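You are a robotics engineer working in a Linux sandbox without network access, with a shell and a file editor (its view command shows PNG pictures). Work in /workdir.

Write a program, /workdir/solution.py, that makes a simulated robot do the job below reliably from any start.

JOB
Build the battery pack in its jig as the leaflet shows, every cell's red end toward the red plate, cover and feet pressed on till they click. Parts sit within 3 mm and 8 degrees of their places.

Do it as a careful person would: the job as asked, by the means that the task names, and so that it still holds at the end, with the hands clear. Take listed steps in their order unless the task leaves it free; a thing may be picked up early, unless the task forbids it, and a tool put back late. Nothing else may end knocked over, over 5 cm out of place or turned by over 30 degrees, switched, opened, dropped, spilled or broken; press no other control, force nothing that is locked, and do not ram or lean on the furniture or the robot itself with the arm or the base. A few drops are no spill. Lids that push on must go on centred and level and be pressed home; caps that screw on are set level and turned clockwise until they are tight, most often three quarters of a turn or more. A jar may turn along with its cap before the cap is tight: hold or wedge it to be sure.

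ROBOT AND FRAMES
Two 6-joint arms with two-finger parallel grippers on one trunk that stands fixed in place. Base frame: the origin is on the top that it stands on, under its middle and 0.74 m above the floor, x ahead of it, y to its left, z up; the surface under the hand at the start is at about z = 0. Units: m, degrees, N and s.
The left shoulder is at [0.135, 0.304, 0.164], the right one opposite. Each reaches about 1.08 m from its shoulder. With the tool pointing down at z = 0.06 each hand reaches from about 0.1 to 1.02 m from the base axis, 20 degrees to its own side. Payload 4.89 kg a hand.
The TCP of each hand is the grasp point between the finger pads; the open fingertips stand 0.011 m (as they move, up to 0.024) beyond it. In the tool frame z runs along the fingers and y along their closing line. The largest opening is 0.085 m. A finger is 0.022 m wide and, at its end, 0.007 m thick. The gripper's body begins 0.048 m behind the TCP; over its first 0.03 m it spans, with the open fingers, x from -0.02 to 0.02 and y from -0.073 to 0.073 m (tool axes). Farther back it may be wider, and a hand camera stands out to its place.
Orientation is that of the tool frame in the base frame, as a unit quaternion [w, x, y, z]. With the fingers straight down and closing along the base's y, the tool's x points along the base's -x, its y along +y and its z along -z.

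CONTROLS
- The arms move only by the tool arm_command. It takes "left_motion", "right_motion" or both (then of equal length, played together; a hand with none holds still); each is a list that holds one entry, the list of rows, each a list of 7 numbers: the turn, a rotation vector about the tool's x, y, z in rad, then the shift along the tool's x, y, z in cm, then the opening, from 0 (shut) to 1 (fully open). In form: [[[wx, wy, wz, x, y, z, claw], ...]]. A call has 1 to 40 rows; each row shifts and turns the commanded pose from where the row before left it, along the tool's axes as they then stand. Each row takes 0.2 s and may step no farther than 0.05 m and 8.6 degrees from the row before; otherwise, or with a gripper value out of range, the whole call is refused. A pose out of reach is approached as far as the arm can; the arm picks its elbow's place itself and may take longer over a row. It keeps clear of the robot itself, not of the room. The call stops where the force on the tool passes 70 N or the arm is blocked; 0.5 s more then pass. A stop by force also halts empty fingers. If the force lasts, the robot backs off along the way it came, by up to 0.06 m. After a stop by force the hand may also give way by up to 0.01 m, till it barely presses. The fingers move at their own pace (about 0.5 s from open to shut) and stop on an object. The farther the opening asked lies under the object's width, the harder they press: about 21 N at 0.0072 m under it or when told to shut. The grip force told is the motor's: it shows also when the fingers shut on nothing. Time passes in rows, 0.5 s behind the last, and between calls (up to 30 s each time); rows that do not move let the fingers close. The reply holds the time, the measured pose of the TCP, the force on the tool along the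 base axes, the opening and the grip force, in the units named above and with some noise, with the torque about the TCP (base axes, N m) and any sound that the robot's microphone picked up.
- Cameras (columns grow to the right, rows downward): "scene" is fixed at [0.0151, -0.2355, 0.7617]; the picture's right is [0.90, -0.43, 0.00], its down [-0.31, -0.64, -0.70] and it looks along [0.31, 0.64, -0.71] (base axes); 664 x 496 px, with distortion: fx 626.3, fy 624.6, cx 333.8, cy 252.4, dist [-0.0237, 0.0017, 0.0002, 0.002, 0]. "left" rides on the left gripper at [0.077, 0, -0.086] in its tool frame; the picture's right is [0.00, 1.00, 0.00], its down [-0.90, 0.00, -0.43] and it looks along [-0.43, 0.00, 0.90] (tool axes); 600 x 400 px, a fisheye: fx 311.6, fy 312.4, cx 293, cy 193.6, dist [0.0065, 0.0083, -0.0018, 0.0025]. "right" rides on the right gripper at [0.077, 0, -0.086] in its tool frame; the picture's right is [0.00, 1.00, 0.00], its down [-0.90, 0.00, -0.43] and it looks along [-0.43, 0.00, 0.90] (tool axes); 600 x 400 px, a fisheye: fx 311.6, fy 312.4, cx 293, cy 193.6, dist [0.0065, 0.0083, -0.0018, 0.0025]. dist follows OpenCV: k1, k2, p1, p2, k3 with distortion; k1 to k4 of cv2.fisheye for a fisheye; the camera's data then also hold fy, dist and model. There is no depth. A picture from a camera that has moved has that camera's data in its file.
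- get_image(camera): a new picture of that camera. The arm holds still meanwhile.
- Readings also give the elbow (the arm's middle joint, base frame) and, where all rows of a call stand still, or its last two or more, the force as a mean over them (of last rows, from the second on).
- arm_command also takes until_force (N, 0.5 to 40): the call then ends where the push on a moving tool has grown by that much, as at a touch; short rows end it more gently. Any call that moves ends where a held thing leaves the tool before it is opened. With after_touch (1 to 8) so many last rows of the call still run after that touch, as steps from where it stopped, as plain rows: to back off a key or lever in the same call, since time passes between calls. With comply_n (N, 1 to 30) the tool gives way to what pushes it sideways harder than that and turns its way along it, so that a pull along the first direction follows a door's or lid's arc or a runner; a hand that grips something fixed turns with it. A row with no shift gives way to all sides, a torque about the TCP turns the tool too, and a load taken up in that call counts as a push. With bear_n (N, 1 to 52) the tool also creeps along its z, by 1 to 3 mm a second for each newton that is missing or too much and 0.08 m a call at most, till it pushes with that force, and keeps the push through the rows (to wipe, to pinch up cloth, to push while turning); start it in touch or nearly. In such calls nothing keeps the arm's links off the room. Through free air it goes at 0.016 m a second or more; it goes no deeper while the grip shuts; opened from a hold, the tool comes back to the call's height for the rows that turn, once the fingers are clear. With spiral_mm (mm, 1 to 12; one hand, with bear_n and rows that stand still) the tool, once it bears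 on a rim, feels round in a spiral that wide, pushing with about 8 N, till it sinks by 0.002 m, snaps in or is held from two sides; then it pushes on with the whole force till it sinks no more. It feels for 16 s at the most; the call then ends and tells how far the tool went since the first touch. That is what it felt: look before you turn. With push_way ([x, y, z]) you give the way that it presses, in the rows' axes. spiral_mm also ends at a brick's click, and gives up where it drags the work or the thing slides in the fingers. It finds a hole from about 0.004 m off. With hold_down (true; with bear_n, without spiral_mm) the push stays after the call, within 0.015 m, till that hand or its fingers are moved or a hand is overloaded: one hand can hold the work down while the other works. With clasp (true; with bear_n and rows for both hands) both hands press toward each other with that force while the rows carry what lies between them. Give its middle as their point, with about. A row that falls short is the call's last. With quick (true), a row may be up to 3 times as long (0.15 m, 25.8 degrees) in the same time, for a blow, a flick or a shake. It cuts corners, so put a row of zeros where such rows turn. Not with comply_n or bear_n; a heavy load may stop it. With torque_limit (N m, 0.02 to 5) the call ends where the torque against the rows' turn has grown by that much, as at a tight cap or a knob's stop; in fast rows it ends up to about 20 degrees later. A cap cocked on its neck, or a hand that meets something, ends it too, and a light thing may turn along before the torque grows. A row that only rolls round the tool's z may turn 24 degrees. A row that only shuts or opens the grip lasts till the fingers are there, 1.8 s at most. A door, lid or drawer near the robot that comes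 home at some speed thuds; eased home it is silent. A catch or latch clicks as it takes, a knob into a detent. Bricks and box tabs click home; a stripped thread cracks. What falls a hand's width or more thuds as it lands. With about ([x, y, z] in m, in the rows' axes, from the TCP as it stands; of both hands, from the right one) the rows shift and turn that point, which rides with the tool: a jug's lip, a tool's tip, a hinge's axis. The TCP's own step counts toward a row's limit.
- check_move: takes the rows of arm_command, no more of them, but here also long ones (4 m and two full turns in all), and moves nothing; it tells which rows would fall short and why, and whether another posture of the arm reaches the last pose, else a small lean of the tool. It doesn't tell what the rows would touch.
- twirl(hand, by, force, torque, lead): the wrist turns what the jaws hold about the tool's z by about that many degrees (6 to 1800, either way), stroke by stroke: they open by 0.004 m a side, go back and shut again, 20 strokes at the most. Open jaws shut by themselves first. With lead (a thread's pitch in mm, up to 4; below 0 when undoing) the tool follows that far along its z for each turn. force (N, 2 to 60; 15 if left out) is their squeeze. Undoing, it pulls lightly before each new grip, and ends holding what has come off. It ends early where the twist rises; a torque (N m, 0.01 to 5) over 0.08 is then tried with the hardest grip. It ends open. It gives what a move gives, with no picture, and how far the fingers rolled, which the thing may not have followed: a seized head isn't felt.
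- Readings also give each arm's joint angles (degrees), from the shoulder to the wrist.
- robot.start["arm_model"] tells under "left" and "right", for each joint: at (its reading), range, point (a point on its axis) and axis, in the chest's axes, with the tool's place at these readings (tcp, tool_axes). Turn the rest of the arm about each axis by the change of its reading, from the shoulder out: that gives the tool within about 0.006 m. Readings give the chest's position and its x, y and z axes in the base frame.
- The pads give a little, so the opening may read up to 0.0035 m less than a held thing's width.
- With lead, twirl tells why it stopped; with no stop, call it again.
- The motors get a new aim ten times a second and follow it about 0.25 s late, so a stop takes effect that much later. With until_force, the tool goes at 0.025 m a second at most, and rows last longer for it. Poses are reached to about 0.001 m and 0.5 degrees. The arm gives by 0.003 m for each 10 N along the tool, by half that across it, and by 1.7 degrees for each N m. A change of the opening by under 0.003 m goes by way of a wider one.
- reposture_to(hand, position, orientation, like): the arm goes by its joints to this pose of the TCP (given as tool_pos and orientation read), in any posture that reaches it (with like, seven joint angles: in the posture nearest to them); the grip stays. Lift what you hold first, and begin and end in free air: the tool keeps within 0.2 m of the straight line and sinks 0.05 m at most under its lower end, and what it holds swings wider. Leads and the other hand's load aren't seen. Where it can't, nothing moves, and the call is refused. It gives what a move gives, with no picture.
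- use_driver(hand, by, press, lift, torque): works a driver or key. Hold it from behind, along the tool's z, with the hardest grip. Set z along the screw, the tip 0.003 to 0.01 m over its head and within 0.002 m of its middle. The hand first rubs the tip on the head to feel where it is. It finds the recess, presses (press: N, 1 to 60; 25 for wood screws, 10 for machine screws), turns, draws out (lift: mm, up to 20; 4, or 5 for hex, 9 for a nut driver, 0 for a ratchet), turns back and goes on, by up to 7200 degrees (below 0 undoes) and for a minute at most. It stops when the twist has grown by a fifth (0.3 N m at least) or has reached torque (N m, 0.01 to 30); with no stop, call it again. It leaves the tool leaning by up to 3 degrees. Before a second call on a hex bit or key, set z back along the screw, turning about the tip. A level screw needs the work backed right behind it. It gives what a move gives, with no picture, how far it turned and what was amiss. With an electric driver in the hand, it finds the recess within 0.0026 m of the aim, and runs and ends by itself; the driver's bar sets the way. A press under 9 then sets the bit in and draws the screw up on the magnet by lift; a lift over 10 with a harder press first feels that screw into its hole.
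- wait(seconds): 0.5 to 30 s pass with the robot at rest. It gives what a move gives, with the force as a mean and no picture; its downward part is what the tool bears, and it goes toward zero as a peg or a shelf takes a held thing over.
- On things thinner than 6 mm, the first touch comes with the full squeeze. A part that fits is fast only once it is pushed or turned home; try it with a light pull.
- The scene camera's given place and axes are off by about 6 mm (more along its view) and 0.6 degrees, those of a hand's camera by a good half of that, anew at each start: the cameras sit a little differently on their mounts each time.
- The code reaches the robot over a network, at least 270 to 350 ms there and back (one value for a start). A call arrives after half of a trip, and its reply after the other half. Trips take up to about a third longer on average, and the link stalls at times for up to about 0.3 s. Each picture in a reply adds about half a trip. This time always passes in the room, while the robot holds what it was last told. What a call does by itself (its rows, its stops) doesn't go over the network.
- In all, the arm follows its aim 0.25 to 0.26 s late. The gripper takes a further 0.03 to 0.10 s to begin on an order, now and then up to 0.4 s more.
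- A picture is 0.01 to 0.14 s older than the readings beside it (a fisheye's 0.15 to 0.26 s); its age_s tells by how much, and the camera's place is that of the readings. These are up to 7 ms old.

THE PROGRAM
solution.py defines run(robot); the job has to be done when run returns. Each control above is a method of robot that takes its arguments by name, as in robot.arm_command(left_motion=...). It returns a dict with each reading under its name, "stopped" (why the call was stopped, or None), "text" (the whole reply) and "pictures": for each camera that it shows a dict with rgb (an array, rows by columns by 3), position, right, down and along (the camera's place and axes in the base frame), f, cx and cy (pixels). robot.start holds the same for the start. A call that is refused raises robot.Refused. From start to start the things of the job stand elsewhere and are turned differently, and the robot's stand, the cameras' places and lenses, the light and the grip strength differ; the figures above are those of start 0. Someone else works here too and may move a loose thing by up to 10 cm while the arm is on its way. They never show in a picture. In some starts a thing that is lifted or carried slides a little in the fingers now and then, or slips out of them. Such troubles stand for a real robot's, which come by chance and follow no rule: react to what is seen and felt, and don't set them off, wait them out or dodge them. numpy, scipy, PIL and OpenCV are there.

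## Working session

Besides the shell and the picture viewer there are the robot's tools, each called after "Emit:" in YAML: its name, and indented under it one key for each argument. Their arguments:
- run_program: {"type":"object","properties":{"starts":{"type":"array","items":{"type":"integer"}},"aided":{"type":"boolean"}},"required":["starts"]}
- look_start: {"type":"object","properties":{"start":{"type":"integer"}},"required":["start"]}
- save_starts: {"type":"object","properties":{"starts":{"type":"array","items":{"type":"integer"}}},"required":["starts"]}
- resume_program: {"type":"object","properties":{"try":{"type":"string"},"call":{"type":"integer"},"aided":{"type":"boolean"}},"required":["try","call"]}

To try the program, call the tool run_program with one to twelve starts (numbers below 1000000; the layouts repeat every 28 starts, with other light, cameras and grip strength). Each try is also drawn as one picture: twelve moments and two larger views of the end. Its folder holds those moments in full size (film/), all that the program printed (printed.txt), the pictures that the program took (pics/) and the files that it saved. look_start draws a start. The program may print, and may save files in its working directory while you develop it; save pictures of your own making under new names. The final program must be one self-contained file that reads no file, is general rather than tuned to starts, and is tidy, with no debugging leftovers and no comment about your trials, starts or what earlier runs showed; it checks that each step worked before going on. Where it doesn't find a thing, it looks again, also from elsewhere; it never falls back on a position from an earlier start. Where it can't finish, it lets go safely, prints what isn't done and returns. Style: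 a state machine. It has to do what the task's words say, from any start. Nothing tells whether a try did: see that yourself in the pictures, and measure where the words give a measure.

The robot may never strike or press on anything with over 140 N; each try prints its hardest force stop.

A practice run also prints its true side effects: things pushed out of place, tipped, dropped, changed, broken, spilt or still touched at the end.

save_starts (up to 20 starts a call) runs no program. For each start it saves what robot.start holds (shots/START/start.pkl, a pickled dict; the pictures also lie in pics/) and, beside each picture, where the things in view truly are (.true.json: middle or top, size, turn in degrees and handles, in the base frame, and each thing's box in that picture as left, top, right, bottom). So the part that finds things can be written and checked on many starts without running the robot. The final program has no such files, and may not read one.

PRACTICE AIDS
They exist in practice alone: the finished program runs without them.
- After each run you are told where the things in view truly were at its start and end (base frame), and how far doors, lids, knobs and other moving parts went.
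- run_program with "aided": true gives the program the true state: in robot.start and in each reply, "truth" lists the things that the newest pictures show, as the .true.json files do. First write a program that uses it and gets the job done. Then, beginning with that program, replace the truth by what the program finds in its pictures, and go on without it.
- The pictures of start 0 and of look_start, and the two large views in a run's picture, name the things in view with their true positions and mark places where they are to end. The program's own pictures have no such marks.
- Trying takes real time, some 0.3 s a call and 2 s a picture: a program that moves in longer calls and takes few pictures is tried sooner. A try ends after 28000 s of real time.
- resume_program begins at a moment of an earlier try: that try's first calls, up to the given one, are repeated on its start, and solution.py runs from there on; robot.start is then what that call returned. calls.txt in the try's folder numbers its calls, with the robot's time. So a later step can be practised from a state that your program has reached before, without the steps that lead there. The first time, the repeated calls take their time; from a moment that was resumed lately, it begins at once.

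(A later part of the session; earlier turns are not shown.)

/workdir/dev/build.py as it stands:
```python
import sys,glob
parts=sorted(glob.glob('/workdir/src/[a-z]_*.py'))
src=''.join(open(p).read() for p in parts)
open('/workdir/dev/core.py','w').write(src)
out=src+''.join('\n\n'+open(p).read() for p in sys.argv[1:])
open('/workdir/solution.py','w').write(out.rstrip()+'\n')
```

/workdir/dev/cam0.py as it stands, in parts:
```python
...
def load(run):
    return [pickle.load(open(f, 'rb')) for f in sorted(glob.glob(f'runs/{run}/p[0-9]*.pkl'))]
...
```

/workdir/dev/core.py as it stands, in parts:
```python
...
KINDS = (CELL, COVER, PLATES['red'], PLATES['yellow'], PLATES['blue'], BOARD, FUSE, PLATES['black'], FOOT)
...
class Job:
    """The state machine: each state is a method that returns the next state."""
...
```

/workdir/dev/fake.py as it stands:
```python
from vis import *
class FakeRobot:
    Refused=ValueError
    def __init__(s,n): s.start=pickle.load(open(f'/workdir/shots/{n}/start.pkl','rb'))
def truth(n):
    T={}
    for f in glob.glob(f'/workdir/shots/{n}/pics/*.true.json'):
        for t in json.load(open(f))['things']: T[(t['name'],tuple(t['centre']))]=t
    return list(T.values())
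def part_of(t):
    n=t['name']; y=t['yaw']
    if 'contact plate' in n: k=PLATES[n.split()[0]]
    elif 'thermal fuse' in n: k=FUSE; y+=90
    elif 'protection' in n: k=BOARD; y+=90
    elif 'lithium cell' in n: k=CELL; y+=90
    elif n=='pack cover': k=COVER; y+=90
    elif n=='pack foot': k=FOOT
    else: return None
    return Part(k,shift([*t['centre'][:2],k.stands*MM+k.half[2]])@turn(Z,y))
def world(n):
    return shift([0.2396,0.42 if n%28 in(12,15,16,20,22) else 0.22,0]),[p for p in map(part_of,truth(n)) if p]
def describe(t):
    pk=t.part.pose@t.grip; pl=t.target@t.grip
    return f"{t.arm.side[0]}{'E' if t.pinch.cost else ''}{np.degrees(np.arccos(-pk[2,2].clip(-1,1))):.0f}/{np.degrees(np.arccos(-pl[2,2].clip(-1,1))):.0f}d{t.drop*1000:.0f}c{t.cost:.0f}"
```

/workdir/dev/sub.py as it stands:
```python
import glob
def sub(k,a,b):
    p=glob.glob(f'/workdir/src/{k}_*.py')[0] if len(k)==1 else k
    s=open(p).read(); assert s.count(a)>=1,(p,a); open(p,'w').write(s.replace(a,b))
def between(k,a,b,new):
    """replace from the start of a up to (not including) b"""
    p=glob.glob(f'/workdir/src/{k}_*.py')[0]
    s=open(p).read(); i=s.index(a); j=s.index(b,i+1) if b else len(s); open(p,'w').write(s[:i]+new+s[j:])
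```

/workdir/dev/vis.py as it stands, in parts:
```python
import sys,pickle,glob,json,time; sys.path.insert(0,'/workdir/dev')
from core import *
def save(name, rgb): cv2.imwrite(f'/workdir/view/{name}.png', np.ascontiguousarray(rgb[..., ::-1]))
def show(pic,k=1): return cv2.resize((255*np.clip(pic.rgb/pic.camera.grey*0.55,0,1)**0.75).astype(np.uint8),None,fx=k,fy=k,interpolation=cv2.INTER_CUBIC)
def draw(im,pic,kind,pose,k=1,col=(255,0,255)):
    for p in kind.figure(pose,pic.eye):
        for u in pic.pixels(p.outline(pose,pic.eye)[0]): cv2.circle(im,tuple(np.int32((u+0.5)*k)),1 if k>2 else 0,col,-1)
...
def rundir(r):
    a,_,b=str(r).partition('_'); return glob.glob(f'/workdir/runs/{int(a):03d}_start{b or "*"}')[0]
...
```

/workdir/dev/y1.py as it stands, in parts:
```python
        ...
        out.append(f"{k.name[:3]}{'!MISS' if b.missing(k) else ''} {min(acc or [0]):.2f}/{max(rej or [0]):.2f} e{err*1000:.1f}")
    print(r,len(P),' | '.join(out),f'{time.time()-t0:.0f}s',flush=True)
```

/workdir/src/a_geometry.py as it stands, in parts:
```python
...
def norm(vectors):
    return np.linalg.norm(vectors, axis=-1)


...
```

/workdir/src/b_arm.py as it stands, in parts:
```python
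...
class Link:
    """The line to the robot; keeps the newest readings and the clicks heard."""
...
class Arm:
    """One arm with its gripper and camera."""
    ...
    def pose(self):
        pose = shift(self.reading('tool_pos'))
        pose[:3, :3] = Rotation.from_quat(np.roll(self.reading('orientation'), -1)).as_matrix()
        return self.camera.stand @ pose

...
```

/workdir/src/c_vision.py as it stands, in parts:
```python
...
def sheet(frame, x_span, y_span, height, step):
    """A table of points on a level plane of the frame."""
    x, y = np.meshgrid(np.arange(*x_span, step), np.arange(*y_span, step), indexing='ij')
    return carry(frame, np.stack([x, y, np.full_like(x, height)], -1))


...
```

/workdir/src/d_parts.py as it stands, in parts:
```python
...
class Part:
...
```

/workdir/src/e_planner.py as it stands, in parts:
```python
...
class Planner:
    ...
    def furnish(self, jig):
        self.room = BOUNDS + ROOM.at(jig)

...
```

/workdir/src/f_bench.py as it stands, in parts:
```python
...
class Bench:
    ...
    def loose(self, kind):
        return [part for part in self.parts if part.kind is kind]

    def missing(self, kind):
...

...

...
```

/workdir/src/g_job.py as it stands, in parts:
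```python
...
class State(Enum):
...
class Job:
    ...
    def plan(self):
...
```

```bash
        middle = Rotation.align_vectors(Z[None], -(give.grip + take.grip)[None, :3, 2])[0].as_rotvec()
        draws = np.random.default_rng(0).uniform((0.25, 0, 0.06, 0, -12, -12), (0.45, 0.35, 0.1, 360, 12, 12), (1000, 6))
        poses = shift(draws[:, :3]) @ turn(Z, draws[:, 3]) @ turn(X, draws[:, 4]) @ turn(Y, draws[:, 5])
        poses = poses @ twist(np.r_[0, 0, 0, middle])
        giving, taking, coming = (hold.arm.linkage.joints(poses @ hold.grip @ shift(-back * Z))
                                  for hold, back in ((give, 0), (take, 0), (take, 1.5 * HOVER)))
        room = np.min([self.margin(give.arm, giving, give.pinch.opening, taking, hands_meet=True),
                       self.margin(take.arm, taking, take.pinch.opening, giving, hands_meet=True),
                       self.margin(take.arm, coming, take.pinch.opening, giving)], 0)
        costs = crowding(room - 0.01) + norm(draws[:, :3] - part.pose[:3, 3]) / 0.1 + draws[:, 2] / 0.03
        costs += self.awkwardness(give.arm, [poses @ give.grip], give.pinch.opening, 65)
        costs += self.awkwardness(take.arm, [poses @ take.grip], take.pinch.opening, 65)
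        costs[part.kind.underside(poses) < CLEAR_HEIGHT] = np.inf
        return next((poses[index] for index in cheapest(costs, 1)), None)


E
cat > src/f_bench.py <<'E'
# ---------------------------------------------------------------- what is on the bench

# The kinds that are hardest to mistake come first, so that their places are ruled out for the others.
KINDS = (CELL, COVER, PLATES['red'], PLATES['yellow'], PLATES['blue'], BOARD, FUSE, PLATES['black'], FOOT)
# The heights, in millimetres, at which a fallen part is looked for.
SUPPORTS = (0, 4, 8, 12, 16, 21, 26, 30)


def levelled(pose):
    """The pose turned, by as little as it takes, until one of its axes is upright."""
    axis = max((*pose[:3, :3].T, *-pose[:3, :3].T), key=lambda axis: axis[2])
    return nudge(pose, np.r_[0, 0, 0, unit(np.cross(axis, Z)) * np.arccos(min(axis[2], 1))])


class Bench:
    """The jig, the loose parts and the seats, as far as they have been seen.

    upset holds the kinds of which one may have fallen; hints are places that need another look.
    """
    CELL_SIZE = 4 * MM

    def __init__(self):
        self.jig, self.bare = None, 0
        self.parts, self.hints, self.upset = [], [], set()
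        self.seats = seats()

    def loose(self, kind):
        return [part for part in self.parts if part.kind is kind]

    def missing(self, kind):
        return max(sum(seat.kind is kind and seat.part is None for seat in self.seats) - len(self.loose(kind)), 0)

    def forget(self, part):
        self.parts = [other for other in self.parts if other is not part]
        self.upset.add(part.kind)

    def things(self, but=None, fixed=SHELL):
        """Boxes round everything that the fingers must not touch."""
        parts = self.parts + [seat.part for seat in self.seats if seat.part]
        return sum((part.box for part in parts if part is not but), (TOP + fixed).at(self.jig))

    def occupant(self, seat):
        """A loose part that has come to lie in or just over the seat."""
        for part in self.loose(seat.kind):
            for pose in self.jig @ seat.pose @ seat.kind.symmetries:
                off = difference(part.pose, pose)
                if norm(off[:2]) < 4 * MM and off[2] < 10 * MM and norm(off[3:]) < np.radians(22):
                    return part
        return None

    def clearings(self, part):
        """Poses in which the part would rest on the bare bench with room all round, upright or as it lay."""
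        points = sheet(self.jig, *BENCH, 0, self.CELL_SIZE)
        room = cv2.distanceTransform(np.pad(np.uint8(self.bare > 0.5), 1), cv2.DIST_L2, 3)[1:-1, 1:-1] * self.CELL_SIZE
        room = np.minimum(room, self.things(but=part).distance(points + 0.015 * Z) + (points[..., 2] - 0)) 
        room = np.minimum(room, self.things(but=part).distance(points + 0.015 * Z))
        places = []
        for point in sorted(points[room > part.kind.half.max() + 0.018], key=lambda point: norm(point - part.pose[:3, 3])):
            if len(places) < 10 and all(norm(point - place) > 0.05 for place in places):
                places.append(point)
        lying = shift(-part.pose[:3, 3]) @ levelled(part.pose)
        rests = [UPRIGHT[0]] + [lying] * int(lying[2, 2] < 0.5)
        return [np.array([shift(place - part.kind.underside(rest) * Z) @ turn(Z, yaw) @ rest
                          for place in places for yaw in range(0, 360, 30)]).reshape(-1, 4, 4) for rest in rests]

    def measure(self, part, pictures):
        """Fits the part to the pictures that show it best. From 0 to 1, how well they agree; None if too few do."""
        kind, blind = part.kind, self.things(but=part)
        key = kind.figure(part.pose, part.pose[:3, 3] + Z)[0].box.at(part.pose).corners()
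        views = [picture for picture in pictures if picture.shows(key).mean() > 0.7]
        views = sorted(views, key=lambda picture: picture.pixel_size(part.pose[:3, 3]))[:4]
        if len(views) < 2:
            return None
        if part.fallen:
            levers = np.sqrt(dot(kind.half, kind.half) - kind.half ** 2)
            match = fit(kind, part.pose, views, looseness(part.pose, (2, 2, 2), np.degrees(3 * MM / levers)), blind)
            level = levelled(match.pose)
            support = min((0, kind.stands * MM), key=lambda height: abs(height - kind.underside(level)))
            if abs(support - kind.underside(level)) < 2.5 * MM:
                lying = fit(kind, raised(level, support - kind.underside(level)), views, kind.sliding, blind)
                match = lying if lying.found > match.found - 0.06 else match
        else:
            match = fit(kind, part.pose, views, kind.sliding, blind)
        part.pose = match.pose
        if kind.telltale and abs(part.pose[2, 2]) < 0.5:
            part.pose = right_way_up(kind, part.pose, views)
        return match.found * np.median([tint(kind, part.pose, view) for view in views])

    def possible(self, part):
        """Whether the part would lie clear of the jig and of the known parts or, if it fell, at most rest on them."""
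        if part.fallen:
            return part.box.gap(self.things(but=part, fixed=JIG_PLATE)) > -2.5 * MM
        return part.box.gap(self.things(but=part)) > 0.5 * MM

    def candidates(self, kind, pictures):
        for rest, fallen in [(UPRIGHT[0], False)] + [(rest, True) for rest in kind.rests if kind in self.upset]:
            key = kind.figure(rest, Z)[0]
            like_shell = key.colour == 'black' and key.shape != 'window'
            taken = self.things(fixed=ROOM + (SHELL if like_shell else JIG_PLATE))
            supports = SUPPORTS if fallen else [kind.stands]
            for pose in spot(kind, rest, supports, pictures, self.jig, taken, self.missing(kind) + 3):
                yield Part(kind, pose, fallen)

    def survey(self, pictures):
        """Forgets the loose parts that the pictures contradict, and adds the missing ones that they show."""
        self.hints = []
        share, worth = mosaic(pictures, sheet(self.jig, *BENCH, 0, self.CELL_SIZE), bareness)
        self.bare = np.where(worth > 0.05, share, self.bare)
        for part in list(self.parts):
            pose, score = part.pose, self.measure(part, pictures)
            part.pose = pose
            if score is not None and score < 0.3:
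                self.parts.remove(part)
        for kind in filter(self.missing, KINDS):
            scores = {part: self.measure(part, pictures) for part in self.candidates(kind, pictures)}
            for part in sorted(scores, key=lambda part: 0.05 * part.fallen - (scores[part] or 0)):
                if self.missing(kind) and self.possible(part):
                    if (scores[part] or 0) > kind.least_score:
                        self.parts.append(part)
                    elif scores[part] is None or scores[part] > 0.35:
                        self.hints.append(part.pose[:3, 3])


E
cat > src/g_job.py <<'E'
# ---------------------------------------------------------------- the job

class State(Enum):
    FIND_JIG = auto()
    CALIBRATE = auto()
    SEARCH = auto()
    PLAN = auto()
    APPROACH = auto()
    GRASP = auto()
    CARRY = auto()
    HAND_OVER = auto()
    SET_DOWN = auto()
    INSERT = auto()
    PRESS = auto()
    CHECK = auto()
    RECOVER = auto()
    FINISH = auto()
    DONE = auto()


# Where to try next, in millimetres across and along a part, when it lands on the rim of its seat.
FEELERS = ((0, 0), (0, 0), (0.8, 0), (-0.8, 0), (0, 1), (0, -1), (1.4, 0.8), (-1.4, -0.8), (1.4, -0.8), (-1.4, 0.8))
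MOST_SETBACKS = 8
MOST_LOOKS = 20


class Job:
    """The state machine: each state is a method that returns the next state, or raises Trouble."""

    def __init__(self, robot):
        self.link = Link(robot)
        self.arms = [Arm(self.link, side) for side in ('left', 'right')]
        self.planner, self.bench = Planner(self.arms), Bench()
        self.arm = self.arms[0]
        self.calibrated = False
        self.pictures = []      # taken since anything on the bench was last moved
        self.lead = None        # where the part that is looked for was last
        self.part = None
        self.hold = None        # how the part is, or is about to be, held
        self.goals = []         # what the part is being carried to: the next hold, the seat or (None) the bench
        self.setbacks = 0       # since the last part was seated
        self.clicks = 0         # heard until then

    def run(self, state=State.FIND_JIG):
        while state is not State.DONE:
            state = self.step(state)

    def step(self, state):
        try:
            return getattr(self, state.name.lower())()
        except Trouble as trouble:
            print(f'{state.name}: {trouble}')
            self.setbacks += 1
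            return State.RECOVER if self.setbacks < MOST_SETBACKS else State.FINISH

    @property
    def seat(self):
        return next((seat for seat in self.bench.seats if seat.part is None), None)

    # -- moving and looking

    def move(self, arm, joints, onward=()):
        """Takes the arm to the joints through free air, if it could also go on through onward. Tells whether it went."""
        for poses in islice(self.planner.routes(arm, joints), 4):
            if arm.reaches([*poses, *onward]):
                arm.follow(poses)
                return True
        return False

    def park(self, arm):
        if abs(arm.joints - PARKED[arm.side]).max() > 5 and not self.move(arm, np.array(PARKED[arm.side], float)):
            raise Trouble(f'the {arm.side} arm finds no way aside')

    def travel(self, arm, pose, *onward):
        """Moves the tool to the pose, with the other arm out of the way. What proves out of reach is remembered."""
        if self.planner.other(arm).load is None:
            self.park(self.planner.other(arm))
        self.arm = arm
        went = self.move(arm, arm.linkage.joints(pose), onward)
        if not went:
            self.planner.mishaps[arm].append(onward[0] if onward else pose)
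        return went

    def rise(self, arm):
        """Lifts the hand and its load, gently at first, until they are clear of all that is on the bench."""
        hand = hand_boxes(max(arm.opening, arm.width))
        lowest = (hand if arm.load is None else hand + arm.load).at(arm.aim).corners()[:, 2].min()
        if lowest < CLEAR_HEIGHT:
            heights = np.cumsum(np.minimum(np.arange(3, 20), 10) * MM)
            arm.follow(raised(arm.aim, np.unique(heights.clip(0, CLEAR_HEIGHT - lowest))), rest=0)

    def look(self, target, distance, arms=None, unlike=()):
        """A picture of the target, if one can be had."""
        for arm in arms or (self.arm, self.planner.other(self.arm)):
            for pose in self.planner.viewpoints(arm, target, distance, unlike):
                arm.opening = WIDEST
                if self.travel(arm, pose):
                    return [arm.picture()]
        return []

    # -- gripping and pressing

    def holding(self, hold):
        return -3.5 * MM < hold.arm.width - hold.pinch.width * MM < 1.5 * MM

    def confirm(self, hold):
        if not self.holding(hold):
            raise Trouble(f'the {self.part.kind.name} is not between the fingers')

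    def take(self, hold, pose):
        """Brings the open fingers round the part at the pose, and shuts them."""
        arm, tool = hold.arm, pose @ hold.grip
        arm.slide(tool @ shift(-0.015 * Z), step=0.01, rest=1)
        goal = tool
        if arm.feel(tool, 6, 0.005):
            short = -(inverse(tool) @ arm.pose)[2, 3]
            if short > 2 * MM:
                self.planner.mishaps[arm].append(tool)
                raise Trouble('the fingers met something')
            goal = tool @ shift(-(short + MM) * Z)
        arm.settle(goal, goal, (1, 0.5, 1, 1, 1, 1))
        # The fingers centre and square the part; it keeps its place only in the plane of the pads.
        hold.grip = hold.grip @ twist(untwist(inverse(tool) @ arm.pose) * (1, 0, 1, 0, 1, 0))
        arm.set_opening(0)
        if not self.holding(hold):
            self.planner.mishaps[arm].append(tool)
        self.confirm(hold)
        arm.load = self.part.kind.box.at(inverse(hold.grip))

    def let_go(self):
        hold, self.hold = self.hold, None
        hold.arm.load = None
        hold.arm.set_opening(max(hold.arm.width, hold.pinch.width * MM) + 4 * MM)
        self.rise(hold.arm)

    def push(self, point, force):
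        """Presses on the point with the shut fingertips. Returns how far over it they stopped."""
        things = self.bench.things(but=self.part)
        for arm in (self.arm, self.planner.other(self.arm)):
            for touch in self.planner.touches(arm, point, things):
                arm.opening = 0
                if self.travel(arm, raised(touch, max(CLEAR_HEIGHT - point[2], 0.015)), touch):
                    arm.slide(raised(touch, 0.013), step=0.006, rest=0)
                    arm.feel(raised(touch, -0.006), force, 0.002)
                    height = difference(arm.pose, touch)[2]
                    arm.aim = arm.pose
                    self.rise(arm)
                    return height
        raise Trouble(f'the {self.seat.name} cannot be reached to press it')

    # -- states

    def find_jig(self):
        """Finds the jig in the first pictures or, failing that, in a sweep over the bench."""
        first = [Picture(self.link.first_pictures[arm.side], arm.camera, arm.first_hand) for arm in self.arms]
        sweep = (picture for y in (0.2, 0.4, 0, 0.3, -0.2) for picture in self.look(np.array([0.3, y, 0]), 0.33))
        for picture in chain([] if self.setbacks else first, sweep):
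            jig, score = spot_jig(picture)
            jig, marks, _ = max((adjust(jig @ turn(Z, yaw), [picture], 5 * MM) for yaw in ALONG), key=lambda way: way[1])
            if score > 0.3 and marks >= 3:
                self.bench.jig = jig
                self.planner.furnish(jig)
                return State.CALIBRATE
        raise Trouble('the jig was not found')

    def calibrate(self):
        """Measures on the shell's marks how each camera sits, and makes the two arms agree about the jig."""
        jigs, self.pictures = [], []
        for arm in self.arms:
            jig, pictures = self.bench.jig, []
            for *place, distance in ((0, 0.08, 0.18), (0.03, 0, 0.22), (0, -0.08, 0.18), (-0.02, 0.04, 0.17), (0.02, -0.05, 0.2)):
                pictures += self.look(carry(jig, (*place, 0)), distance, [arm], pictures)
            for reach in (8 * MM, 3 * MM):
                jig, marks, miss = adjust(jig, pictures, reach, [arm.camera])
            note('calibrated', arm.side, len(pictures), marks, round(miss, 2), (untwist(arm.camera.mount) * 1000).round(1), (untwist(jig) * 1000).round(1))
            if marks < 15 or miss > 0.7:
                raise Trouble(f'the {arm.side} camera does not see the marks in the shell well enough')
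            grid = sheet(jig, *BENCH, 0, 0.01)
            arm.camera.grey *= np.median(np.vstack([picture.colours(grid)[picture.shows(grid)] for picture in pictures]), 0)
            jigs.append(jig)
            self.pictures += pictures
        self.bench.jig = nudge(jigs[0], difference(jigs[1], jigs[0]) / 2)
        self.planner.furnish(self.bench.jig)
        for arm, jig in zip(self.arms, jigs):
            arm.camera.stand = self.bench.jig @ inverse(jig)
            arm.aim = arm.camera.stand @ arm.aim
        self.calibrated = True
        return State.SEARCH

    def search(self):
        """Looks at the lead from three sides, then wherever the bench is least known, until nothing is missing."""
        bench, lead = self.bench, self.lead
        grid = sheet(bench.jig, *BENCH, 0.01, 0.02)
        likely = (self.planner.room.distance(grid) > 0) * (1 if lead is None else np.exp(-norm(grid - lead) / 0.15))
        tried = np.zeros(grid.shape[:2])
        for looks in range(1, MOST_LOOKS + 1):
            views = tried + sum(picture.shows(grid) & (norm(grid - picture.eye) < 0.36) for picture in self.pictures)
            need = cv2.GaussianBlur(0.4 ** views * likely, (0, 0), 3, borderType=cv2.BORDER_CONSTANT)
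            need += sum(np.exp(-norm(grid - hint) / 0.02) for hint in bench.hints) * 0.2 ** tried
            near = lead is not None and looks <= 3
            target = lead if near else grid[np.unravel_index(need.argmax(), need.shape)]
            tried += norm(grid - target) < 0.05
            self.pictures += self.look(target, 0.2 if near else 0.26, unlike=self.pictures[-2 if near else -1:])
            if looks >= (6 if lead is None else 3) and self.pictures:
                bench.survey(self.pictures)
                if not any(map(bench.missing, KINDS)):
                    break
        note('searched', looks, [(kind.name, bench.missing(kind)) for kind in KINDS if bench.missing(kind)])
        self.pictures, self.lead, bench.hints = [], None, []
        return State.PLAN

    def plan(self):
        """Chooses the next part and its way: straight to the seat, from hand to hand, or first to a better place."""
        seat, bench, planner = self.seat, self.bench, self.planner
        if seat is None:
            return State.FINISH
        kind, targets = seat.kind, bench.jig @ seat.pose @ seat.kind.symmetries
        self.part = bench.occupant(seat)
        if not seat.pressed and (self.part or kind in bench.upset and bench.missing(kind)):
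            self.part = self.part or Part(kind, bench.jig @ seat.pose)
            return State.PRESS
        waiting = [bench.occupant(other) for other in bench.seats if other is not seat and other.part is None]
        parts = [part for part in bench.loose(kind) if part not in waiting]
        if not parts:
            raise Trouble(f'the {seat.name} was not found')
        for group in ([part for part in parts if part.fallen], [part for part in parts if not part.fallen]):
            ways = [(hold, part) for part in group for hold in planner.carries(part, targets, bench.things(but=part), kind.drop)]
            if ways:
                self.hold, self.part = min(ways, key=lambda way: way[0].cost + 1.5 * (way[0].arm is not self.arm))
                self.goals = [seat]
                return State.APPROACH
            for self.part in group:
                if holds := self.roundabout(self.part, targets):
                    self.hold, *self.goals = holds
                    return State.APPROACH
        raise Trouble(f'there is no way to take the {kind.name} to its seat')

    def roundabout(self, part, targets):
        """A first hold and the goals that follow it, for a part that no hand can take straight to its seat."""
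        kind, planner, things = part.kind, self.planner, self.bench.things(but=part)
        if holds := planner.relay(part, targets, things):
            return [*holds, self.seat]
        for places in self.bench.clearings(part):
            for hold in planner.carries(part, places, things, LONGEST_DROP)[:12]:
                there = Part(kind, hold.target)
                if planner.carries(there, targets, things, kind.drop) or planner.relay(there, targets, things) \
                        or there.pose[2, 2] < 0.5 and planner.carries(there, self.bench.clearings(there)[0], things, LONGEST_DROP):
                    return [hold, None]
        return []

    def approach(self):
        """Hovers over the part and makes sure that it is still there."""
        hold, part = self.hold, self.part
        arm, pick = hold.arm, part.pose @ hold.grip
        arm.opening = hold.pinch.opening
        note(self.seat.name, arm.side, 'pinch', part.kind.pinches.index(hold.pinch), 'cost %.1f drop %.1f' % (hold.cost, hold.drop * 1000), [type(g).__name__ for g in self.goals])
        if not self.travel(arm, pick @ shift(-HOVER * Z), pick, raised(pick, 0.035)):
            return State.PLAN
        match = fit(part.kind, part.pose, [arm.picture()], part.kind.sliding, self.bench.things(but=part))
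        note('  hover', (difference(match.pose, part.pose) * 1000).round(1)[[0, 1, 5]], round(match.seen, 2), round(match.found, 2), true_near(self, match.pose))
        moved = Part(part.kind, match.pose).apart(part)
        if match.found < 0.5 or moved > 3.5 * MM:
            raise Trouble(f'the {part.kind.name} is not where it was seen')
        part.pose = match.pose
        return State.GRASP

    def grasp(self):
        self.seat.pressed = False
        self.take(self.hold, self.part.pose)
        self.rise(self.hold.arm)
        self.confirm(self.hold)
        return State.CARRY

    def carry(self):
        """Takes the part over its next goal."""
        hold, goal = self.hold, self.goals[0]
        place = hold.target @ hold.grip
        above = raised(place, max(CLEAR_HEIGHT - self.part.kind.underside(hold.target), 0))
        if not self.travel(hold.arm, above, place):
            raise Trouble(f'the {hold.arm.side} arm cannot take the {self.part.kind.name} there')
        self.confirm(hold)
        return State.SET_DOWN if goal is None else State.INSERT if goal is self.seat else State.HAND_OVER

    def hand_over(self):
        giver, taker = self.hold, self.goals[0]
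        pose = giver.arm.pose @ inverse(giver.grip)
        taker.arm.opening = taker.pinch.opening
        if not self.travel(taker.arm, pose @ taker.grip @ shift(-1.5 * HOVER * Z), pose @ taker.grip):
            raise Trouble(f'the {taker.arm.side} hand cannot reach the other')
        self.confirm(giver)
        idle = taker
        try:
            self.take(taker, pose)
            self.hold, self.goals, idle = taker, self.goals[1:], giver
        finally:
            idle.arm.load = None
            idle.arm.set_opening(idle.pinch.opening)
            idle.arm.slide(idle.arm.aim @ shift(-1.5 * HOVER * Z), step=0.006)
        self.confirm(taker)
        return State.CARRY

    def set_down(self):
        """Stands the part on the bench, to be found and taken anew."""
        hold = self.hold
        place = raised(hold.target @ hold.grip, hold.drop)
        hold.arm.slide(raised(place, 0.01), step=0.01)
        hold.arm.feel(place if hold.drop else raised(place, -2 * MM), 3, 0.002)
        self.let_go()
        self.bench.forget(self.part)
        self.lead, self.part = hold.target[:3, 3], None
        self.setbacks += 1
        return State.SEARCH

    def insert(self):
        """Looks once more at the shell and at the part in the fingers, then feels the part into its seat."""
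        hold, seat = self.hold, self.seat
        arm, kind = hold.arm, seat.kind
        picture, held = arm.picture(), arm.pose @ inverse(hold.grip)
        match = fit(kind, held, [picture], looseness(arm.pose, (2, 0.3, 1.5), (0.3, 5, 0.5)))
        slid = difference(match.pose, held)
        if match.found > 0.6 and (norm(slid[:3]) > 3.5 * MM or norm(slid[3:]) > np.radians(6)):
            hold.grip = inverse(match.pose) @ arm.pose
        jig, marks, _ = adjust(self.bench.jig, [picture], 2 * MM)
        target = shift(0.7 * (marks >= 3) * difference(jig @ seat.pose, hold.target)[:3]) @ hold.target
        note('  w', arm.width, 'in hand', (untwist(inverse(arm.pose) @ match.pose @ inverse(held) @ arm.pose) * 1000).round(1), round(match.seen, 2), round(match.found, 2), 'jig', marks, (difference(target, hold.target)[:2] * 1000).round(1), true_near(self, held))
        place = target @ hold.grip
        height = seat.rim + 1.5 * MM - kind.underside(target)
        arm.slide(raised(place, height), step=0.01)
        arm.settle(raised(place, height), target, np.maximum(kind.slack, (0.5, 0.5, 0, 0, 0, 0)))
        for across, along in FEELERS:
            aside = shift(target[:3, :2] @ (across * MM, along * MM)) @ place
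            arm.slide(raised(aside, height), step=0.002, rest=0)
            arm.feel(raised(aside, hold.drop or -3 * MM), 8, 0.001)
            self.confirm(hold)
            height = difference(arm.pose, place)[2] + 1.5 * MM
            note('  feel', round(hold.drop * 1000, 1), (difference(arm.pose, place)[:3] * 1000).round(1), 'clicks', self.link.clicks)
            if height < hold.drop + 3 * MM:
                break
        if height > hold.drop + 4.5 * MM:
            raise Trouble(f'the {seat.name} does not go in')
        if kind is CELL:
            arm.settle(raised(place, hold.drop), target, kind.slack)
        self.part.pose = target
        self.let_go()
        return State.PRESS

    def press(self):
        """Presses the part home, at its ends too if it stands proud, and tells by touch that it is there."""
        seat, kind = self.seat, self.seat.kind
        seat.pressed = True
        middle, *ends = carry(self.bench.jig @ seat.pose, np.array([(0, 0, 1), (0, -0.55, 1), (0, 0.55, 1)]) * kind.half)
        force = 20 if kind.snaps else 6
        height = self.push(middle, force)
        for firmer in (1.5, 2):
            note('  press %.1f' % (height * 1000), 'clicks', self.link.clicks)
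            if height > 1.5 * MM or kind.snaps and height > -2.5 * MM and self.link.clicks == self.clicks:
                for end in ends if kind is not FOOT else ():
                    self.push(end, firmer * max(force, 9))
                height = self.push(middle, firmer * force)
        if abs(height) > 2.2 * MM:
            raise Trouble(f'the {seat.name} ' + ('stands proud' if height > 0 else 'is not in its seat'))
        if kind.snaps and self.link.clicks == self.clicks:
            print(f'the {seat.name} is down, but no click was heard')
        return State.CHECK

    def check(self):
        """Looks at the seated part; a black one does not stand out, and the touch has to do."""
        seat, kind, arm = self.seat, self.seat.kind, self.arm
        pose, pictures = self.bench.jig @ seat.pose, []
        while kind.patches[0].colour != 'black':
            if pictures:
                pictures += self.look(pose[:3, 3], 0.17, unlike=pictures) or pictures[-1:]
            else:
                arm.opening = 0.03
                arm.slide(raised(arm.aim, 0.015))
                pictures = [arm.picture()]
            match = fit(kind, pose, pictures, looseness(pose, (1, 1, 1), (2, 2, 2)), self.bench.things(but=self.part))
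            score = match.found * np.mean([tint(kind, match.pose, picture) for picture in pictures])
            note('  seated', (difference(match.pose, pose) * 1000).round(1), round(match.seen, 2), round(match.found, 2), round(score, 2), true_near(self, pose, 0.008))
            if score > 0.55 and norm(difference(match.pose, pose)[:3]) < 2.5 * MM:
                break
            if len(pictures) == 3:
                raise Trouble(f'the {seat.name} does not look right in its seat')
        self.bench.forget(self.part)
        self.bench.upset -= set() if self.bench.missing(kind) > 1 else {kind}
        seat.part, self.part = Part(kind, pose), None
        self.setbacks, self.clicks = 0, self.link.clicks
        return State.PLAN

    def recover(self):
        """Sets down what is still held, or else withdraws and looks for the part anew."""
        if not self.calibrated:
            return State.FIND_JIG
        hold, part = self.hold, self.part
        for arm in self.arms:
            arm.aim = arm.pose
        if part is not None:
            self.lead = part.pose[:3, 3]
        if hold and hold.arm.load is not None and self.holding(hold):
            self.rise(hold.arm)
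            places = np.concatenate(self.bench.clearings(part))
            ways = self.planner.placings(hold.arm, hold.pinch, hold.grip[None], 0, part, places, self.bench.things(but=part), LONGEST_DROP)
            if way := min(ways, key=lambda way: way.cost + 5 * (way.target[2, 2] < 0.5), default=None):
                self.hold, self.goals = way, [None]
                return State.CARRY
        self.stand_down()
        if part is not None:
            self.bench.forget(part)
        self.part = None
        return State.SEARCH

    def stand_down(self):
        """Lowers a held part until it rests on something, lets go, and lifts both hands clear."""
        if self.hold:
            arm = self.hold.arm
            if arm.load is not None:
                self.lead = (arm.pose @ inverse(self.hold.grip))[:3, 3] * (1, 1, 0) + 0.01 * Z
                if self.holding(self.hold):
                    arm.feel(raised(arm.aim, -arm.load.at(arm.aim).corners()[:, 2].min()), 4, 0.004)
            self.let_go()
        for arm in self.arms:
            self.rise(arm)

    def finish(self):
        for step in (self.stand_down, *(partial(self.park, arm) for arm in self.arms)):
            try:
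                step()
            except Trouble as trouble:
                print(f'FINISH: {trouble}')
        undone = [seat.name for seat in self.bench.seats if seat.part is None]
        print(f'Not done: {", ".join(undone)}.' if undone else 'The battery pack is built.')
        return State.DONE


def run(robot):
    Job(robot).run()
E
cd dev; python3 - <<'E'
from sub import *
sub('a','from itertools import product','from functools import partial\nfrom itertools import chain, count, islice, product')
sub('a','from dataclasses import dataclass, field','from dataclasses import dataclass')
sub('b',"    OWN_PAIRS =","    SHOULDER, FOREARM, HAND, FINGERS = 2, 5, 9, 11\n    OWN_PAIRS =")
sub('b',"self.robot, self.readings, self.clicks = robot, robot.start, 0","self.robot, self.readings, self.clicks = robot, robot.start, 0")
sub('b',"        self.load = None\n","        self.load = None\n        self.first_picture = Picture(link.readings['pictures'][side], self.camera, hand_boxes(self.width).at(self.pose))\n")
sub('g',"        first = [Picture(self.link.first_pictures[arm.side], arm.camera, arm.first_hand) for arm in self.arms]\n","        first = [arm.first_picture for arm in self.arms]\n")
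sub('b',"""        reply = self.link.call('check_move', **{f'{self.side}_motion': [self.rows(poses)]})""",
"""        some = np.unique(np.linspace(0, len(poses) - 1, 40).round().astype(int))
        reply = self.link.call('check_move', **{f'{self.side}_motion': [self.rows(np.array(poses)[some])]})""")
sub('d',"""        sides, top, rise = (ON_SIDE, half[0], 11) if self.flat else (UPRIGHT, half[2], 4)""",
"""        sides, top, rise = (ON_SIDE, half[0], 11 - self.corner) if self.flat else (UPRIGHT, half[2], 4)""")
sub('d',"Pinch(ALONG, 13, 11, STEEP_LEANS, 4, (0, -4, 4), flat=True)","Pinch(ALONG, 13, 12.5, STEEP_LEANS, 4, corner=5, flat=True)")
sub('d',"""             Pinch(ACROSS, 18.4, 12, LEANS[2:-2], 3, (0, -12, 12, -22, 22), cost=8)],""",
"""             *(Pinch(ACROSS, 18.4, depth, LEANS[2:-2], 3, (0, -10, 10, -20, 20), cost=20 - depth) for depth in (12, 7))],""")
sub('d',"""    knobs: tuple = ()
""","""    knobs: tuple = ()
    snaps: bool = False
    least_score: float = 0.5
""")
sub('d',"""        self.rests =""","""        self.swing = np.clip(200 / self.size[1], 1.2, 4)
        self.sliding = looseness(np.eye(4), (1.5, 1.5, 0), (0, 0, self.swing))
        self.rests =""")
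between('d','def swing(kind)','def spot(kind','')
sub('d','2 * swing(kind)','2 * kind.swing')
sub('d',"slack=(0.5, 0.5, 1, 0.5, 1, 0.25))","slack=(0.5, 0.5, 1, 0.5, 1, 0.25), snaps=True)")
sub('d',"slack=(0.5, 0.5, 1, 2, 2, 5),","slack=(0.5, 0.5, 1, 2, 2, 5), snaps=True,")
sub('d',"slack=(0.5, 0.6, 1, 1, 1, 1),","slack=(0.5, 0.6, 1, 1, 1, 1), least_score=0.6,")
sub('d',"""    part: Part = None
""","""    part: Part = None
    pressed: bool = False
""")
sub('d',"""SHELL = Boxes.spanning((-41, 41, -133, 133, 0, 9), (-36, 36, -125, 125, 0, 12), (-29.5, 29.5, -118, 118, 0, LEDGE),
                       (-26.3, -24, -115, 115, 0, LIP), (24, 26.3, -115, 115, 0, LIP),
                       (-26.3, 26.3, -115, -112.5, 0, LIP), (-26.3, 26.3, 112.5, 115, 0, LIP),
                       (-4.5, -2.5, -106, 106, 0, 17.5), (17, 18.7, -113, 113, 0, 18.5))
""","""JIG_PLATE = Boxes.spanning((-41, 41, -133, 133, 0, 9))
SHELL = JIG_PLATE + Boxes.spanning((-36, 36, -125, 125, 0, 12), (-29.5, 29.5, -118, 118, 0, LEDGE),
                                   (-26.3, -24, -115, 115, 0, LIP), (24, 26.3, -115, 115, 0, LIP),
                                   (-26.3, 26.3, -115, -112.5, 0, LIP), (-26.3, 26.3, 112.5, 115, 0, LIP),
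                                   (-4.5, -2.5, -106, 106, 0, 17.5), (17, 18.7, -113, 113, 0, 18.5))
# Round the jig: the bench's top, the stretch of it that is searched, and the wall with the leaflet.
TOP = Boxes.spanning((-900, 900, -900, 900, -100, -1))
BENCH = (-0.2, 0.35), (-0.24, 0.328)
ROOM = (Boxes.spanning((-900, 900, 331, 600, -100, 1500))
        + Boxes.spanning((0, 100, -900, 272, 0, 283)).at(shift([0.286, 0, 0]) @ turn(Y, 19.3)))
""")
sub('d',"""BENCH = (-0.2, 0.284), (-0.24, 0.328)


""","""
""")
sub('e',"HOVER = 0.04\n","HOVER = 0.04\nLONGEST_DROP = 8\n")
sub('e',"def cheapest(costs, count):","def cheapest(costs, most):")
sub('e',"np.argsort(costs, None)[:count]","np.argsort(costs, None)[:most]")
sub('d',"taken, count):","taken, most):"); sub('d',"len(places) < count and","len(places) < most and")
sub('b',"count = int(np.ceil","rows = int(np.ceil"); sub('b',"(i + 1) / count) for i in range(count)]","(i + 1) / rows) for i in range(rows)]")
sub('c',"count = int(np.clip(round","steps = int(np.clip(round"); sub('c',"(count + 1) for i in range(count)]","(steps + 1) for i in range(steps)]"); sub('c',"ring.mean(0)))] * count","ring.mean(0)))] * steps")
sub('f',"""        room = np.minimum(room, self.things(but=part).distance(points + 0.015 * Z) + (points[..., 2] - 0)) 
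        room = np.minimum(room, self.things(but=part).distance(points + 0.015 * Z))
""","""        room = np.minimum(room, self.things(but=part).distance(points))
""")
sub('f',"(TOP + fixed).at(self.jig))","fixed.at(self.jig))")
sub('f',"but=None, fixed=SHELL):","but=None, fixed=TOP + SHELL):")
sub('f',"self.things(but=part).distance(points))","self.things(part, ROOM + SHELL).distance(points))")
sub('f',"self.things(but=part, fixed=JIG_PLATE)) > -2.5 * MM","self.things(part, TOP + JIG_PLATE)) > -2.5 * MM")
sub('f',"return part.box.gap(self.things(but=part)) > 0.5 * MM","return part.box.gap(self.things(part, SHELL)) > 2 * MM")
E
grep -n "finding things" -A4 ../src/d_parts.py
```

```text
180:# ---------------------------------------------------------------- finding things
181-
182-
183-def spot_jig(picture):
184-    """The jig's rough pose in a wide picture, and how well the picture agrees."""
```

```bash
cd /workdir/dev; python3 - <<'E'
from sub import *
sub('g',"""        self.bench.forget(self.part)
        self.bench.upset -= set() if self.bench.missing(kind) > 1 else {kind}
        seat.part, self.part = Part(kind, pose), None
        self.setbacks, self.clicks = 0, self.link.clicks
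""","""        self.bench.fill(seat, self.part)
        self.part, self.setbacks, self.clicks = None, 0, self.link.clicks
""")
sub('f',"""    def things(self""","""    def fill(self, seat, part):
        self.forget(part)
        seat.part = Part(seat.kind, self.jig @ seat.pose)
        self.upset = set(filter(self.missing, self.upset))

    def things(self""")
sub('f',"""                self.parts.remove(part)
""","""                self.forget(part)
""")
sub('g',"""        if not parts:
""","""        if not parts:
            bench.upset.add(kind)
""")
E
cat > snap.py <<'E'
import pickle, os, io
class Packer(pickle.Pickler):
    def persistent_id(s,o):
        if isinstance(o,type) and globals().get(o.__name__) is o and o.__module__==Job.__module__: return ('class',o.__name__)
        if isinstance(o,Kind): return ('kind',KINDS.index(o))
        if isinstance(o,Pinch): return next(('pinch',i,k.pinches.index(o)) for i,k in enumerate(KINDS) if o in k.pinches)
        if isinstance(o,Link): return ('link',)
        if isinstance(o,Picture): return ('none',)
class Unpacker(pickle.Unpickler):
    def persistent_load(s,p):
        return globals()[p[1]] if p[0]=='class' else KINDS[p[1]] if p[0]=='kind' else KINDS[p[1]].pinches[p[2]] if p[0]=='pinch' else s.link if p[0]=='link' else None
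def unpack(path,link=None):
    u=Unpacker(open(path,'rb')); u.link=link; job,state,clicks,readings=u.load(); job.pictures=[]; return job,state,clicks,readings
E
cat > hook.py <<'E'
# ---- dev hook
import time, sys, builtins, traceback
np.set_printoptions(suppress=True, linewidth=200)
_out=open('out.txt','w')
def note(*a): builtins.print(*a,file=_out,flush=True)
def print(*a,**k):
    if 'file' in k: return builtins.print(*a,**k)
    builtins.print(*a); note('!!',*a)
class Spy:
    def __init__(s, robot): s.r=robot; s.start=robot.start; s.Refused=robot.Refused; s.n=0; s.log=open('log.txt','w'); s.truth=robot.start.get('truth')
    def __getattr__(s, name):
        def f(**kw):
            s.n+=1
            rep=getattr(s.r,name)(**kw)
            if 'truth' in rep: s.truth=rep['truth']
            opt={k:(v if 'motion' not in k else len(v[0])) for k,v in kw.items()}
            h='left' if 'left_motion' in kw else 'right'
            if f'{h}_tool_pos' in rep:
                extra=[l for l in rep['text'].split('\n') if not l.startswith(('left','right','time','chest'))]
                print(s.n,name,opt,'t',rep['time'],'pos',rep[h+'_tool_pos'],'F',rep[h+'_contact_force'],'w',rep[h+'_gripper_width'],rep[h+'_gripper_force'],rep['stopped'],extra,file=s.log,flush=True)
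            else: print(s.n,name,opt,rep['text'][:200].replace('\n',' ') if name!='get_image' else '',file=s.log,flush=True)
            return rep
        return f
_picture=Arm.picture
def _pic(self):
    p=_picture(self); os.makedirs('pk',exist_ok=True)
    d=dict(p.data); d['rgb']=cv2.imencode('.png',d['rgb'])[1]
    pickle.dump(dict(data=d,side=self.side,pose=self.pose,width=self.width,mount=self.camera.mount,stand=self.camera.stand,grey=self.camera.grey,truth=self.link.robot.truth),open(f'pk/{self.link.robot.n}.pkl','wb'))
    return p
Arm.picture=_pic
_step=Job.step
def _st(self,state):
    spy=self.link.robot
    print('==',spy.n,state.name,self.seat and self.seat.name,'cpu %.0f'%time.process_time(),file=spy.log,flush=True)
    os.makedirs('snap',exist_ok=True)
    Packer(open(f'snap/{spy.n}_{state.name}.pkl','wb')).dump((self,state.name,self.link.clicks,{k:v for k,v in self.link.readings.items() if k!='pictures'}))
    if state.name in globals().get('STOP',()): return State.DONE
    if 'meddle' in globals():
        state=meddle(self,state) or state
    return _step(self,state)
Job.step=_st
def true_near(job,pose,reach=0.02):
    T=[t for t in (job.link.robot.truth or []) if norm(np.array(t['centre'])-pose[:3,3])<reach and 'shell' not in t['name']]
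    return [(t['name'][:8],(np.array(t['centre'])*1000-pose[:3,3]*1000).round().astype(int).tolist(),t['tilt'],t['yaw']) for t in T]
def run(robot):
    spy=Spy(robot); res=globals().get('RESUME')
    if res:
        link=Link(spy); job,state,link.clicks,_=unpack(res,link); state=State[state]
        spy.n=int(os.path.basename(res).split('_')[0])
    else: job,state=Job(spy),State.FIND_JIG
    job.run(state)
E
python3 - <<'E'
s=open('vis.py').read()
s=s.replace("from core import *\n","from core import *\nimport core\nexec(open('/workdir/dev/snap.py').read())\ncore.note=print; core.true_near=lambda *a:''\n")
s+='''
def loadjob(r,name):
    class L: pass
    l=L(); job,state,l.clicks,l.readings=unpack(f'{rundir(r)}/snap/{name}.pkl',l); return job
'''
open('vis.py','w').write(s)
E
cat > u4.py <<'E'
from fake import *
for n in map(int,sys.argv[1:]) if sys.argv[1:] else range(28):
    job=Job(FakeRobot(n)); J,parts=world(n); job.planner.furnish(J); b=job.bench; b.jig=J; b.parts=parts; o=[]; t0=time.time()
    b.bare=np.ones(sheet(J,*BENCH,0,b.CELL_SIZE).shape[:2])
    for seat in b.seats:
        try: job.plan()
        except Trouble as t: o.append(seat.name+':NONE'); b.fill(seat,b.loose(seat.kind)[0]); continue
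        h=job.hold; pk=job.part.pose@h.grip; pl=h.target@h.grip; job.arm=h.arm
        o.append(f"{h.arm.side[0]}{seat.kind.pinches.index(h.pinch) or ''}:{np.degrees(np.arccos(-pk[2,2].clip(-1,1))):.0f}/{np.degrees(np.arccos(-pl[2,2].clip(-1,1))):.0f}d{h.drop*1000:.0f}c{h.cost:.0f}"+('' if job.goals==[seat] else 'ROUND%d'%len(job.goals)))
        b.fill(seat,job.part)
    print(n,*o,f'{time.time()-t0:.0f}s',flush=True)
E
cd ..; python3 dev/build.py; cd dev; (python3 u4.py $(seq 0 13) > /tmp/a.txt 2>&1 & python3 u4.py $(seq 14 27) > /tmp/b.txt 2>&1; wait); cat /tmp/a.txt /tmp/b.txt
```

```text
Still running in the background as job /tmp/bash_jobs.1000/b891baa68446 (pid 5278).
```

```bash
cat /tmp/a.txt /tmp/b.txt; top -bn1 | head -12
```

```text
0 r:0/0d4c1 r:0/0d4c1 r:0/0d0c0 r1:10/10d4c6 r:0/0d6c3 r:0/0d5c1 r:0/0d8c2 r:0/0d8c2 r:0/0d8c2 r:0/0d8c2 r:0/0d8c2 r:0/0d8c2 r:5/5d0c6 r:0/0d0c2 r:30/30d0c10 54s
1 r:0/0d4c1 r:0/0d4c1 r:0/0d0c0 r:0/0d0c0 r:0/0d6c3 r:0/0d5c1 r:0/0d8c2 r:0/0d8c2 r:0/0d8c2 r:0/0d8c2 r:0/0d8c2 r:0/0d8c2 r:0/0d0c6 r:0/0d0c0 r:30/30d0c5 50s
2 r:0/0d4c1 r:0/0d4c1 r:0/0d0c0 r:0/0d0c0 r:0/0d6c3 r:0/0d5c1 r:0/0d8c2 r:0/0d8c2 r:0/0d8c2 r:0/0d8c2 r:0/0d8c2 r:0/0d8c2 r:0/0d0c6 r:0/0d0c0 r:0/0d0c0 41s
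3 r:10/10d5c2 r:0/0d4c1 r:15/15d1c2 r:0/0d0c0 r:0/0d6c3 r:25/25d8c5 r:0/0d8c2 r:0/0d8c2 r:0/0d8c2 r:0/0d8c2 r:0/0d8c2 r:0/0d8c2 r:0/0d0c6 r:10/10d0c2 r:30/30d0c5 40s
4 r:0/0d4c1 r:0/0d4c1 r:0/0d0c0 r:0/0d0c0 r:0/0d6c3 r:0/0d5c1 r:0/0d8c2 r:0/0d8c2 r:0/0d8c2 r:0/0d8c2 r:0/0d8c2 r:0/0d8c2 r:0/0d0c6 r:20/20d0c3 r:20/20d0c4 41s
5 r:5/5d5c1 r:0/0d4c1 r:10/10d0c1 r:0/0d0c0 r:0/0d6c3 r:20/20d7c4 r:0/0d8c2 r:0/0d8c2 r:0/0d8c2 r:0/0d8c2 r:0/0d8c2 r:0/0d8c2 r:0/0d0c4 r:10/10d0c1 r:20/20d0c2 42s
6 r:5/5d5c1 r:5/5d5c2 r:5/5d0c0 r:10/10d0c1 r:0/0d6c3 r:5/5d5c2 r:0/0d8c2 r:0/0d8c2 r:0/0d8c2 r:0/0d8c2 r:0/0d8c2 r:0/0d8c2 r:0/0d0c6 r:0/0d0c0 r:10/10d0c1 42s
7 r:5/5d5c2 r:0/0d4c1 r:5/5d0c1 r:0/0d0c0 r:0/0d6c3 r:10/10d6c2 r:0/0d8c2 r:0/0d8c2 r:0/0d8c2 r:0/0d8c2 r:0/0d8c2 r:0/0d8c2 r:0/0d0c0 r:10/10d0c1 r:30/30d0c5 43s
8 r:0/0d4c1 r:5/5d5c3 r:0/0d0c0 r:25/25d2c10 r:0/0d6c3 r:10/10d6c2 r:0/0d8c2 r:0/0d8c2 r:0/0d8c2 r:0/0d8c2 r:0/0d8c2 r:0/0d8c2 r:5/5d0c2 r:0/0d0c0 r:20/20d0c2 44s
9 r:10/10d5c2 r:5/5d5c2 r:15/15d1c2 r:0/0d0c0 r:0/0d6c3 r:20/20d7c4 r:0/0d8c2 r:0/0d8c2 r:0/0d8c2 r:0/0d8c2 r:0/0d8c2 r:0/0d8c2 r:0/0d0c6 r:0/0d0c0 r:20/20d0c3 45s
10 r:10/10d5c2 r:0/0d4c1 r:15/15d1c2 r:0/0d0c0 r:0/0d6c3 r:25/25d8c5 r:0/0d8c2 r:0/0d8c2 r:0/0d8c2 r:0/0d8c2 r:0/0d8c2 r:0/0d8c2 r:0/0d0c5 r:10/10d0c5 l:30/30d0c12 50s
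11 r:0/0d4c1 r:0/0d4c1 r:0/0d0c0 r:0/0d0c0 r:0/0d6c3 r:0/0d5c1 r:0/0d8c2 r:0/0d8c2 r:0/0d8c2 r:0/0d8c2 r:0/0d8c2 r:0/0d8c2 r:0/0d0c3 r:10/10d0c1 r:20/20d0c2 56s
14 r:0/0d4c1 r:0/0d4c3 r:0/0d0c0 r2:40/40d0c18ROUND1 r:0/0d6c3 r:0/0d5c1 r:0/0d8c2 r:0/0d8c2 r:0/0d8c2 r:0/0d8c2 r:0/0d8c2 r:0/0d8c2 r:0/0d0c4 r:0/0d0c0 r:20/20d0c7 57s
15 l:10/10d5c3 l:5/5d5c7 l:15/15d1c2 l1:35/35d7c23 r:5/5d6c3 l:25/25d8c5 l:5/15d10c3 l:5/15d10c3 l:5/15d10c3 l:10/20d10c4 l:0/20d12c4 l:5/25d12c4 r:5/5d0c4 l:10/10d0c1 l:10/10d0c1 30s
Traceback (most recent call last):
  File "/workdir/dev/u4.py", line 6, in <module>
    try: job.plan()
         ~~~~~~~~^^
  File "/workdir/dev/core.py", line 1488, in plan
    if holds := self.roundabout(self.part, targets):
                ~~~~~~~~~~~~~~~^^^^^^^^^^^^^^^^^^^^
  File "/workdir/dev/core.py", line 1499, in roundabout
    for hold in planner.carries(part, places, things, LONGEST_DROP)[:12]:
                ~~~~~~~~~~~~~~~^^^^^^^^^^^^^^^^^^^^^^^^^^^^^^^^^^^^
  File "/workdir/dev/core.py", line 1091, in carries
    self.placings(arm, pinch, *self.picks(arm, pinch, part, things), part, targets, things, most_drop)]
    ~~~~~~~~~~~~~^^^^^^^^^^^^^^^^^^^^^^^^^^^^^^^^^^^^^^^^^^^^^^^^^^^^^^^^^^^^^^^^^^^^^^^^^^^^^^^^^^^^^
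  File "/workdir/dev/core.py", line 1077, in placings
    lifted = raised(tools, CLEAR_HEIGHT - part.kind.underside(targets)[:, None])
                                          ~~~~~~~~~~~~~~~~~~~^^^^^^^^^
  File "/workdir/dev/core.py", line 677, in underside
    return self.box.at(pose).corners()[..., 2].min(-1)
           ~~~~~~~~~~~~~~~~~~~~~~~~~^^
  File "/workdir/dev/core.py", line 124, in corners
    return points.reshape(points.shape[:-3] + (-1, 3))
           ~~~~~~~~~~~~~~^^^^^^^^^^^^^^^^^^^^^^^^^^^^^
ValueError: cannot reshape array of size 0 into shape (0,newaxis,3)
top - 01:30:42 up  6:25,  0 users,  load average: 1.04, 1.01, 0.87
Tasks: 77 total, 2 running, 75 sleep, 0 d-sleep, 0 stopped, 0 zombie
%Cpu(s): 48.8 us,  2.3 sy,  0.0 ni, 44.2 id,  2.3 wa,  0.0 hi,  0.0 si,  2.3 st 
MiB Mem :   3987.2 total,   3393.4 free,    469.1 used,    353.7 buff/cache     
MiB Swap:      0.0 total,      0.0 free,      0.0 used.   3518.2 avail Mem 

  PID USER      PR  NI    VIRT    RES    SHR S  %CPU  %MEM     TIME+ COMMAND
 5287 agent     20   0  556240 157552  52100 R 103.9   3.9   9:34.00 python3.13
    1 root      10 -10   65956  13656   9904 S   0.0   0.3   1:09.47 process_a+
    2 root      20   0       0      0      0 S   0.0   0.0   0:00.00 kthreadd
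    3 root      20   0       0      0      0 S   0.0   0.0   0:00.00 pool_work+
    4 root       0 -20       0      0      0 I   0.0   0.0   0:00.00 kworker/R+
```

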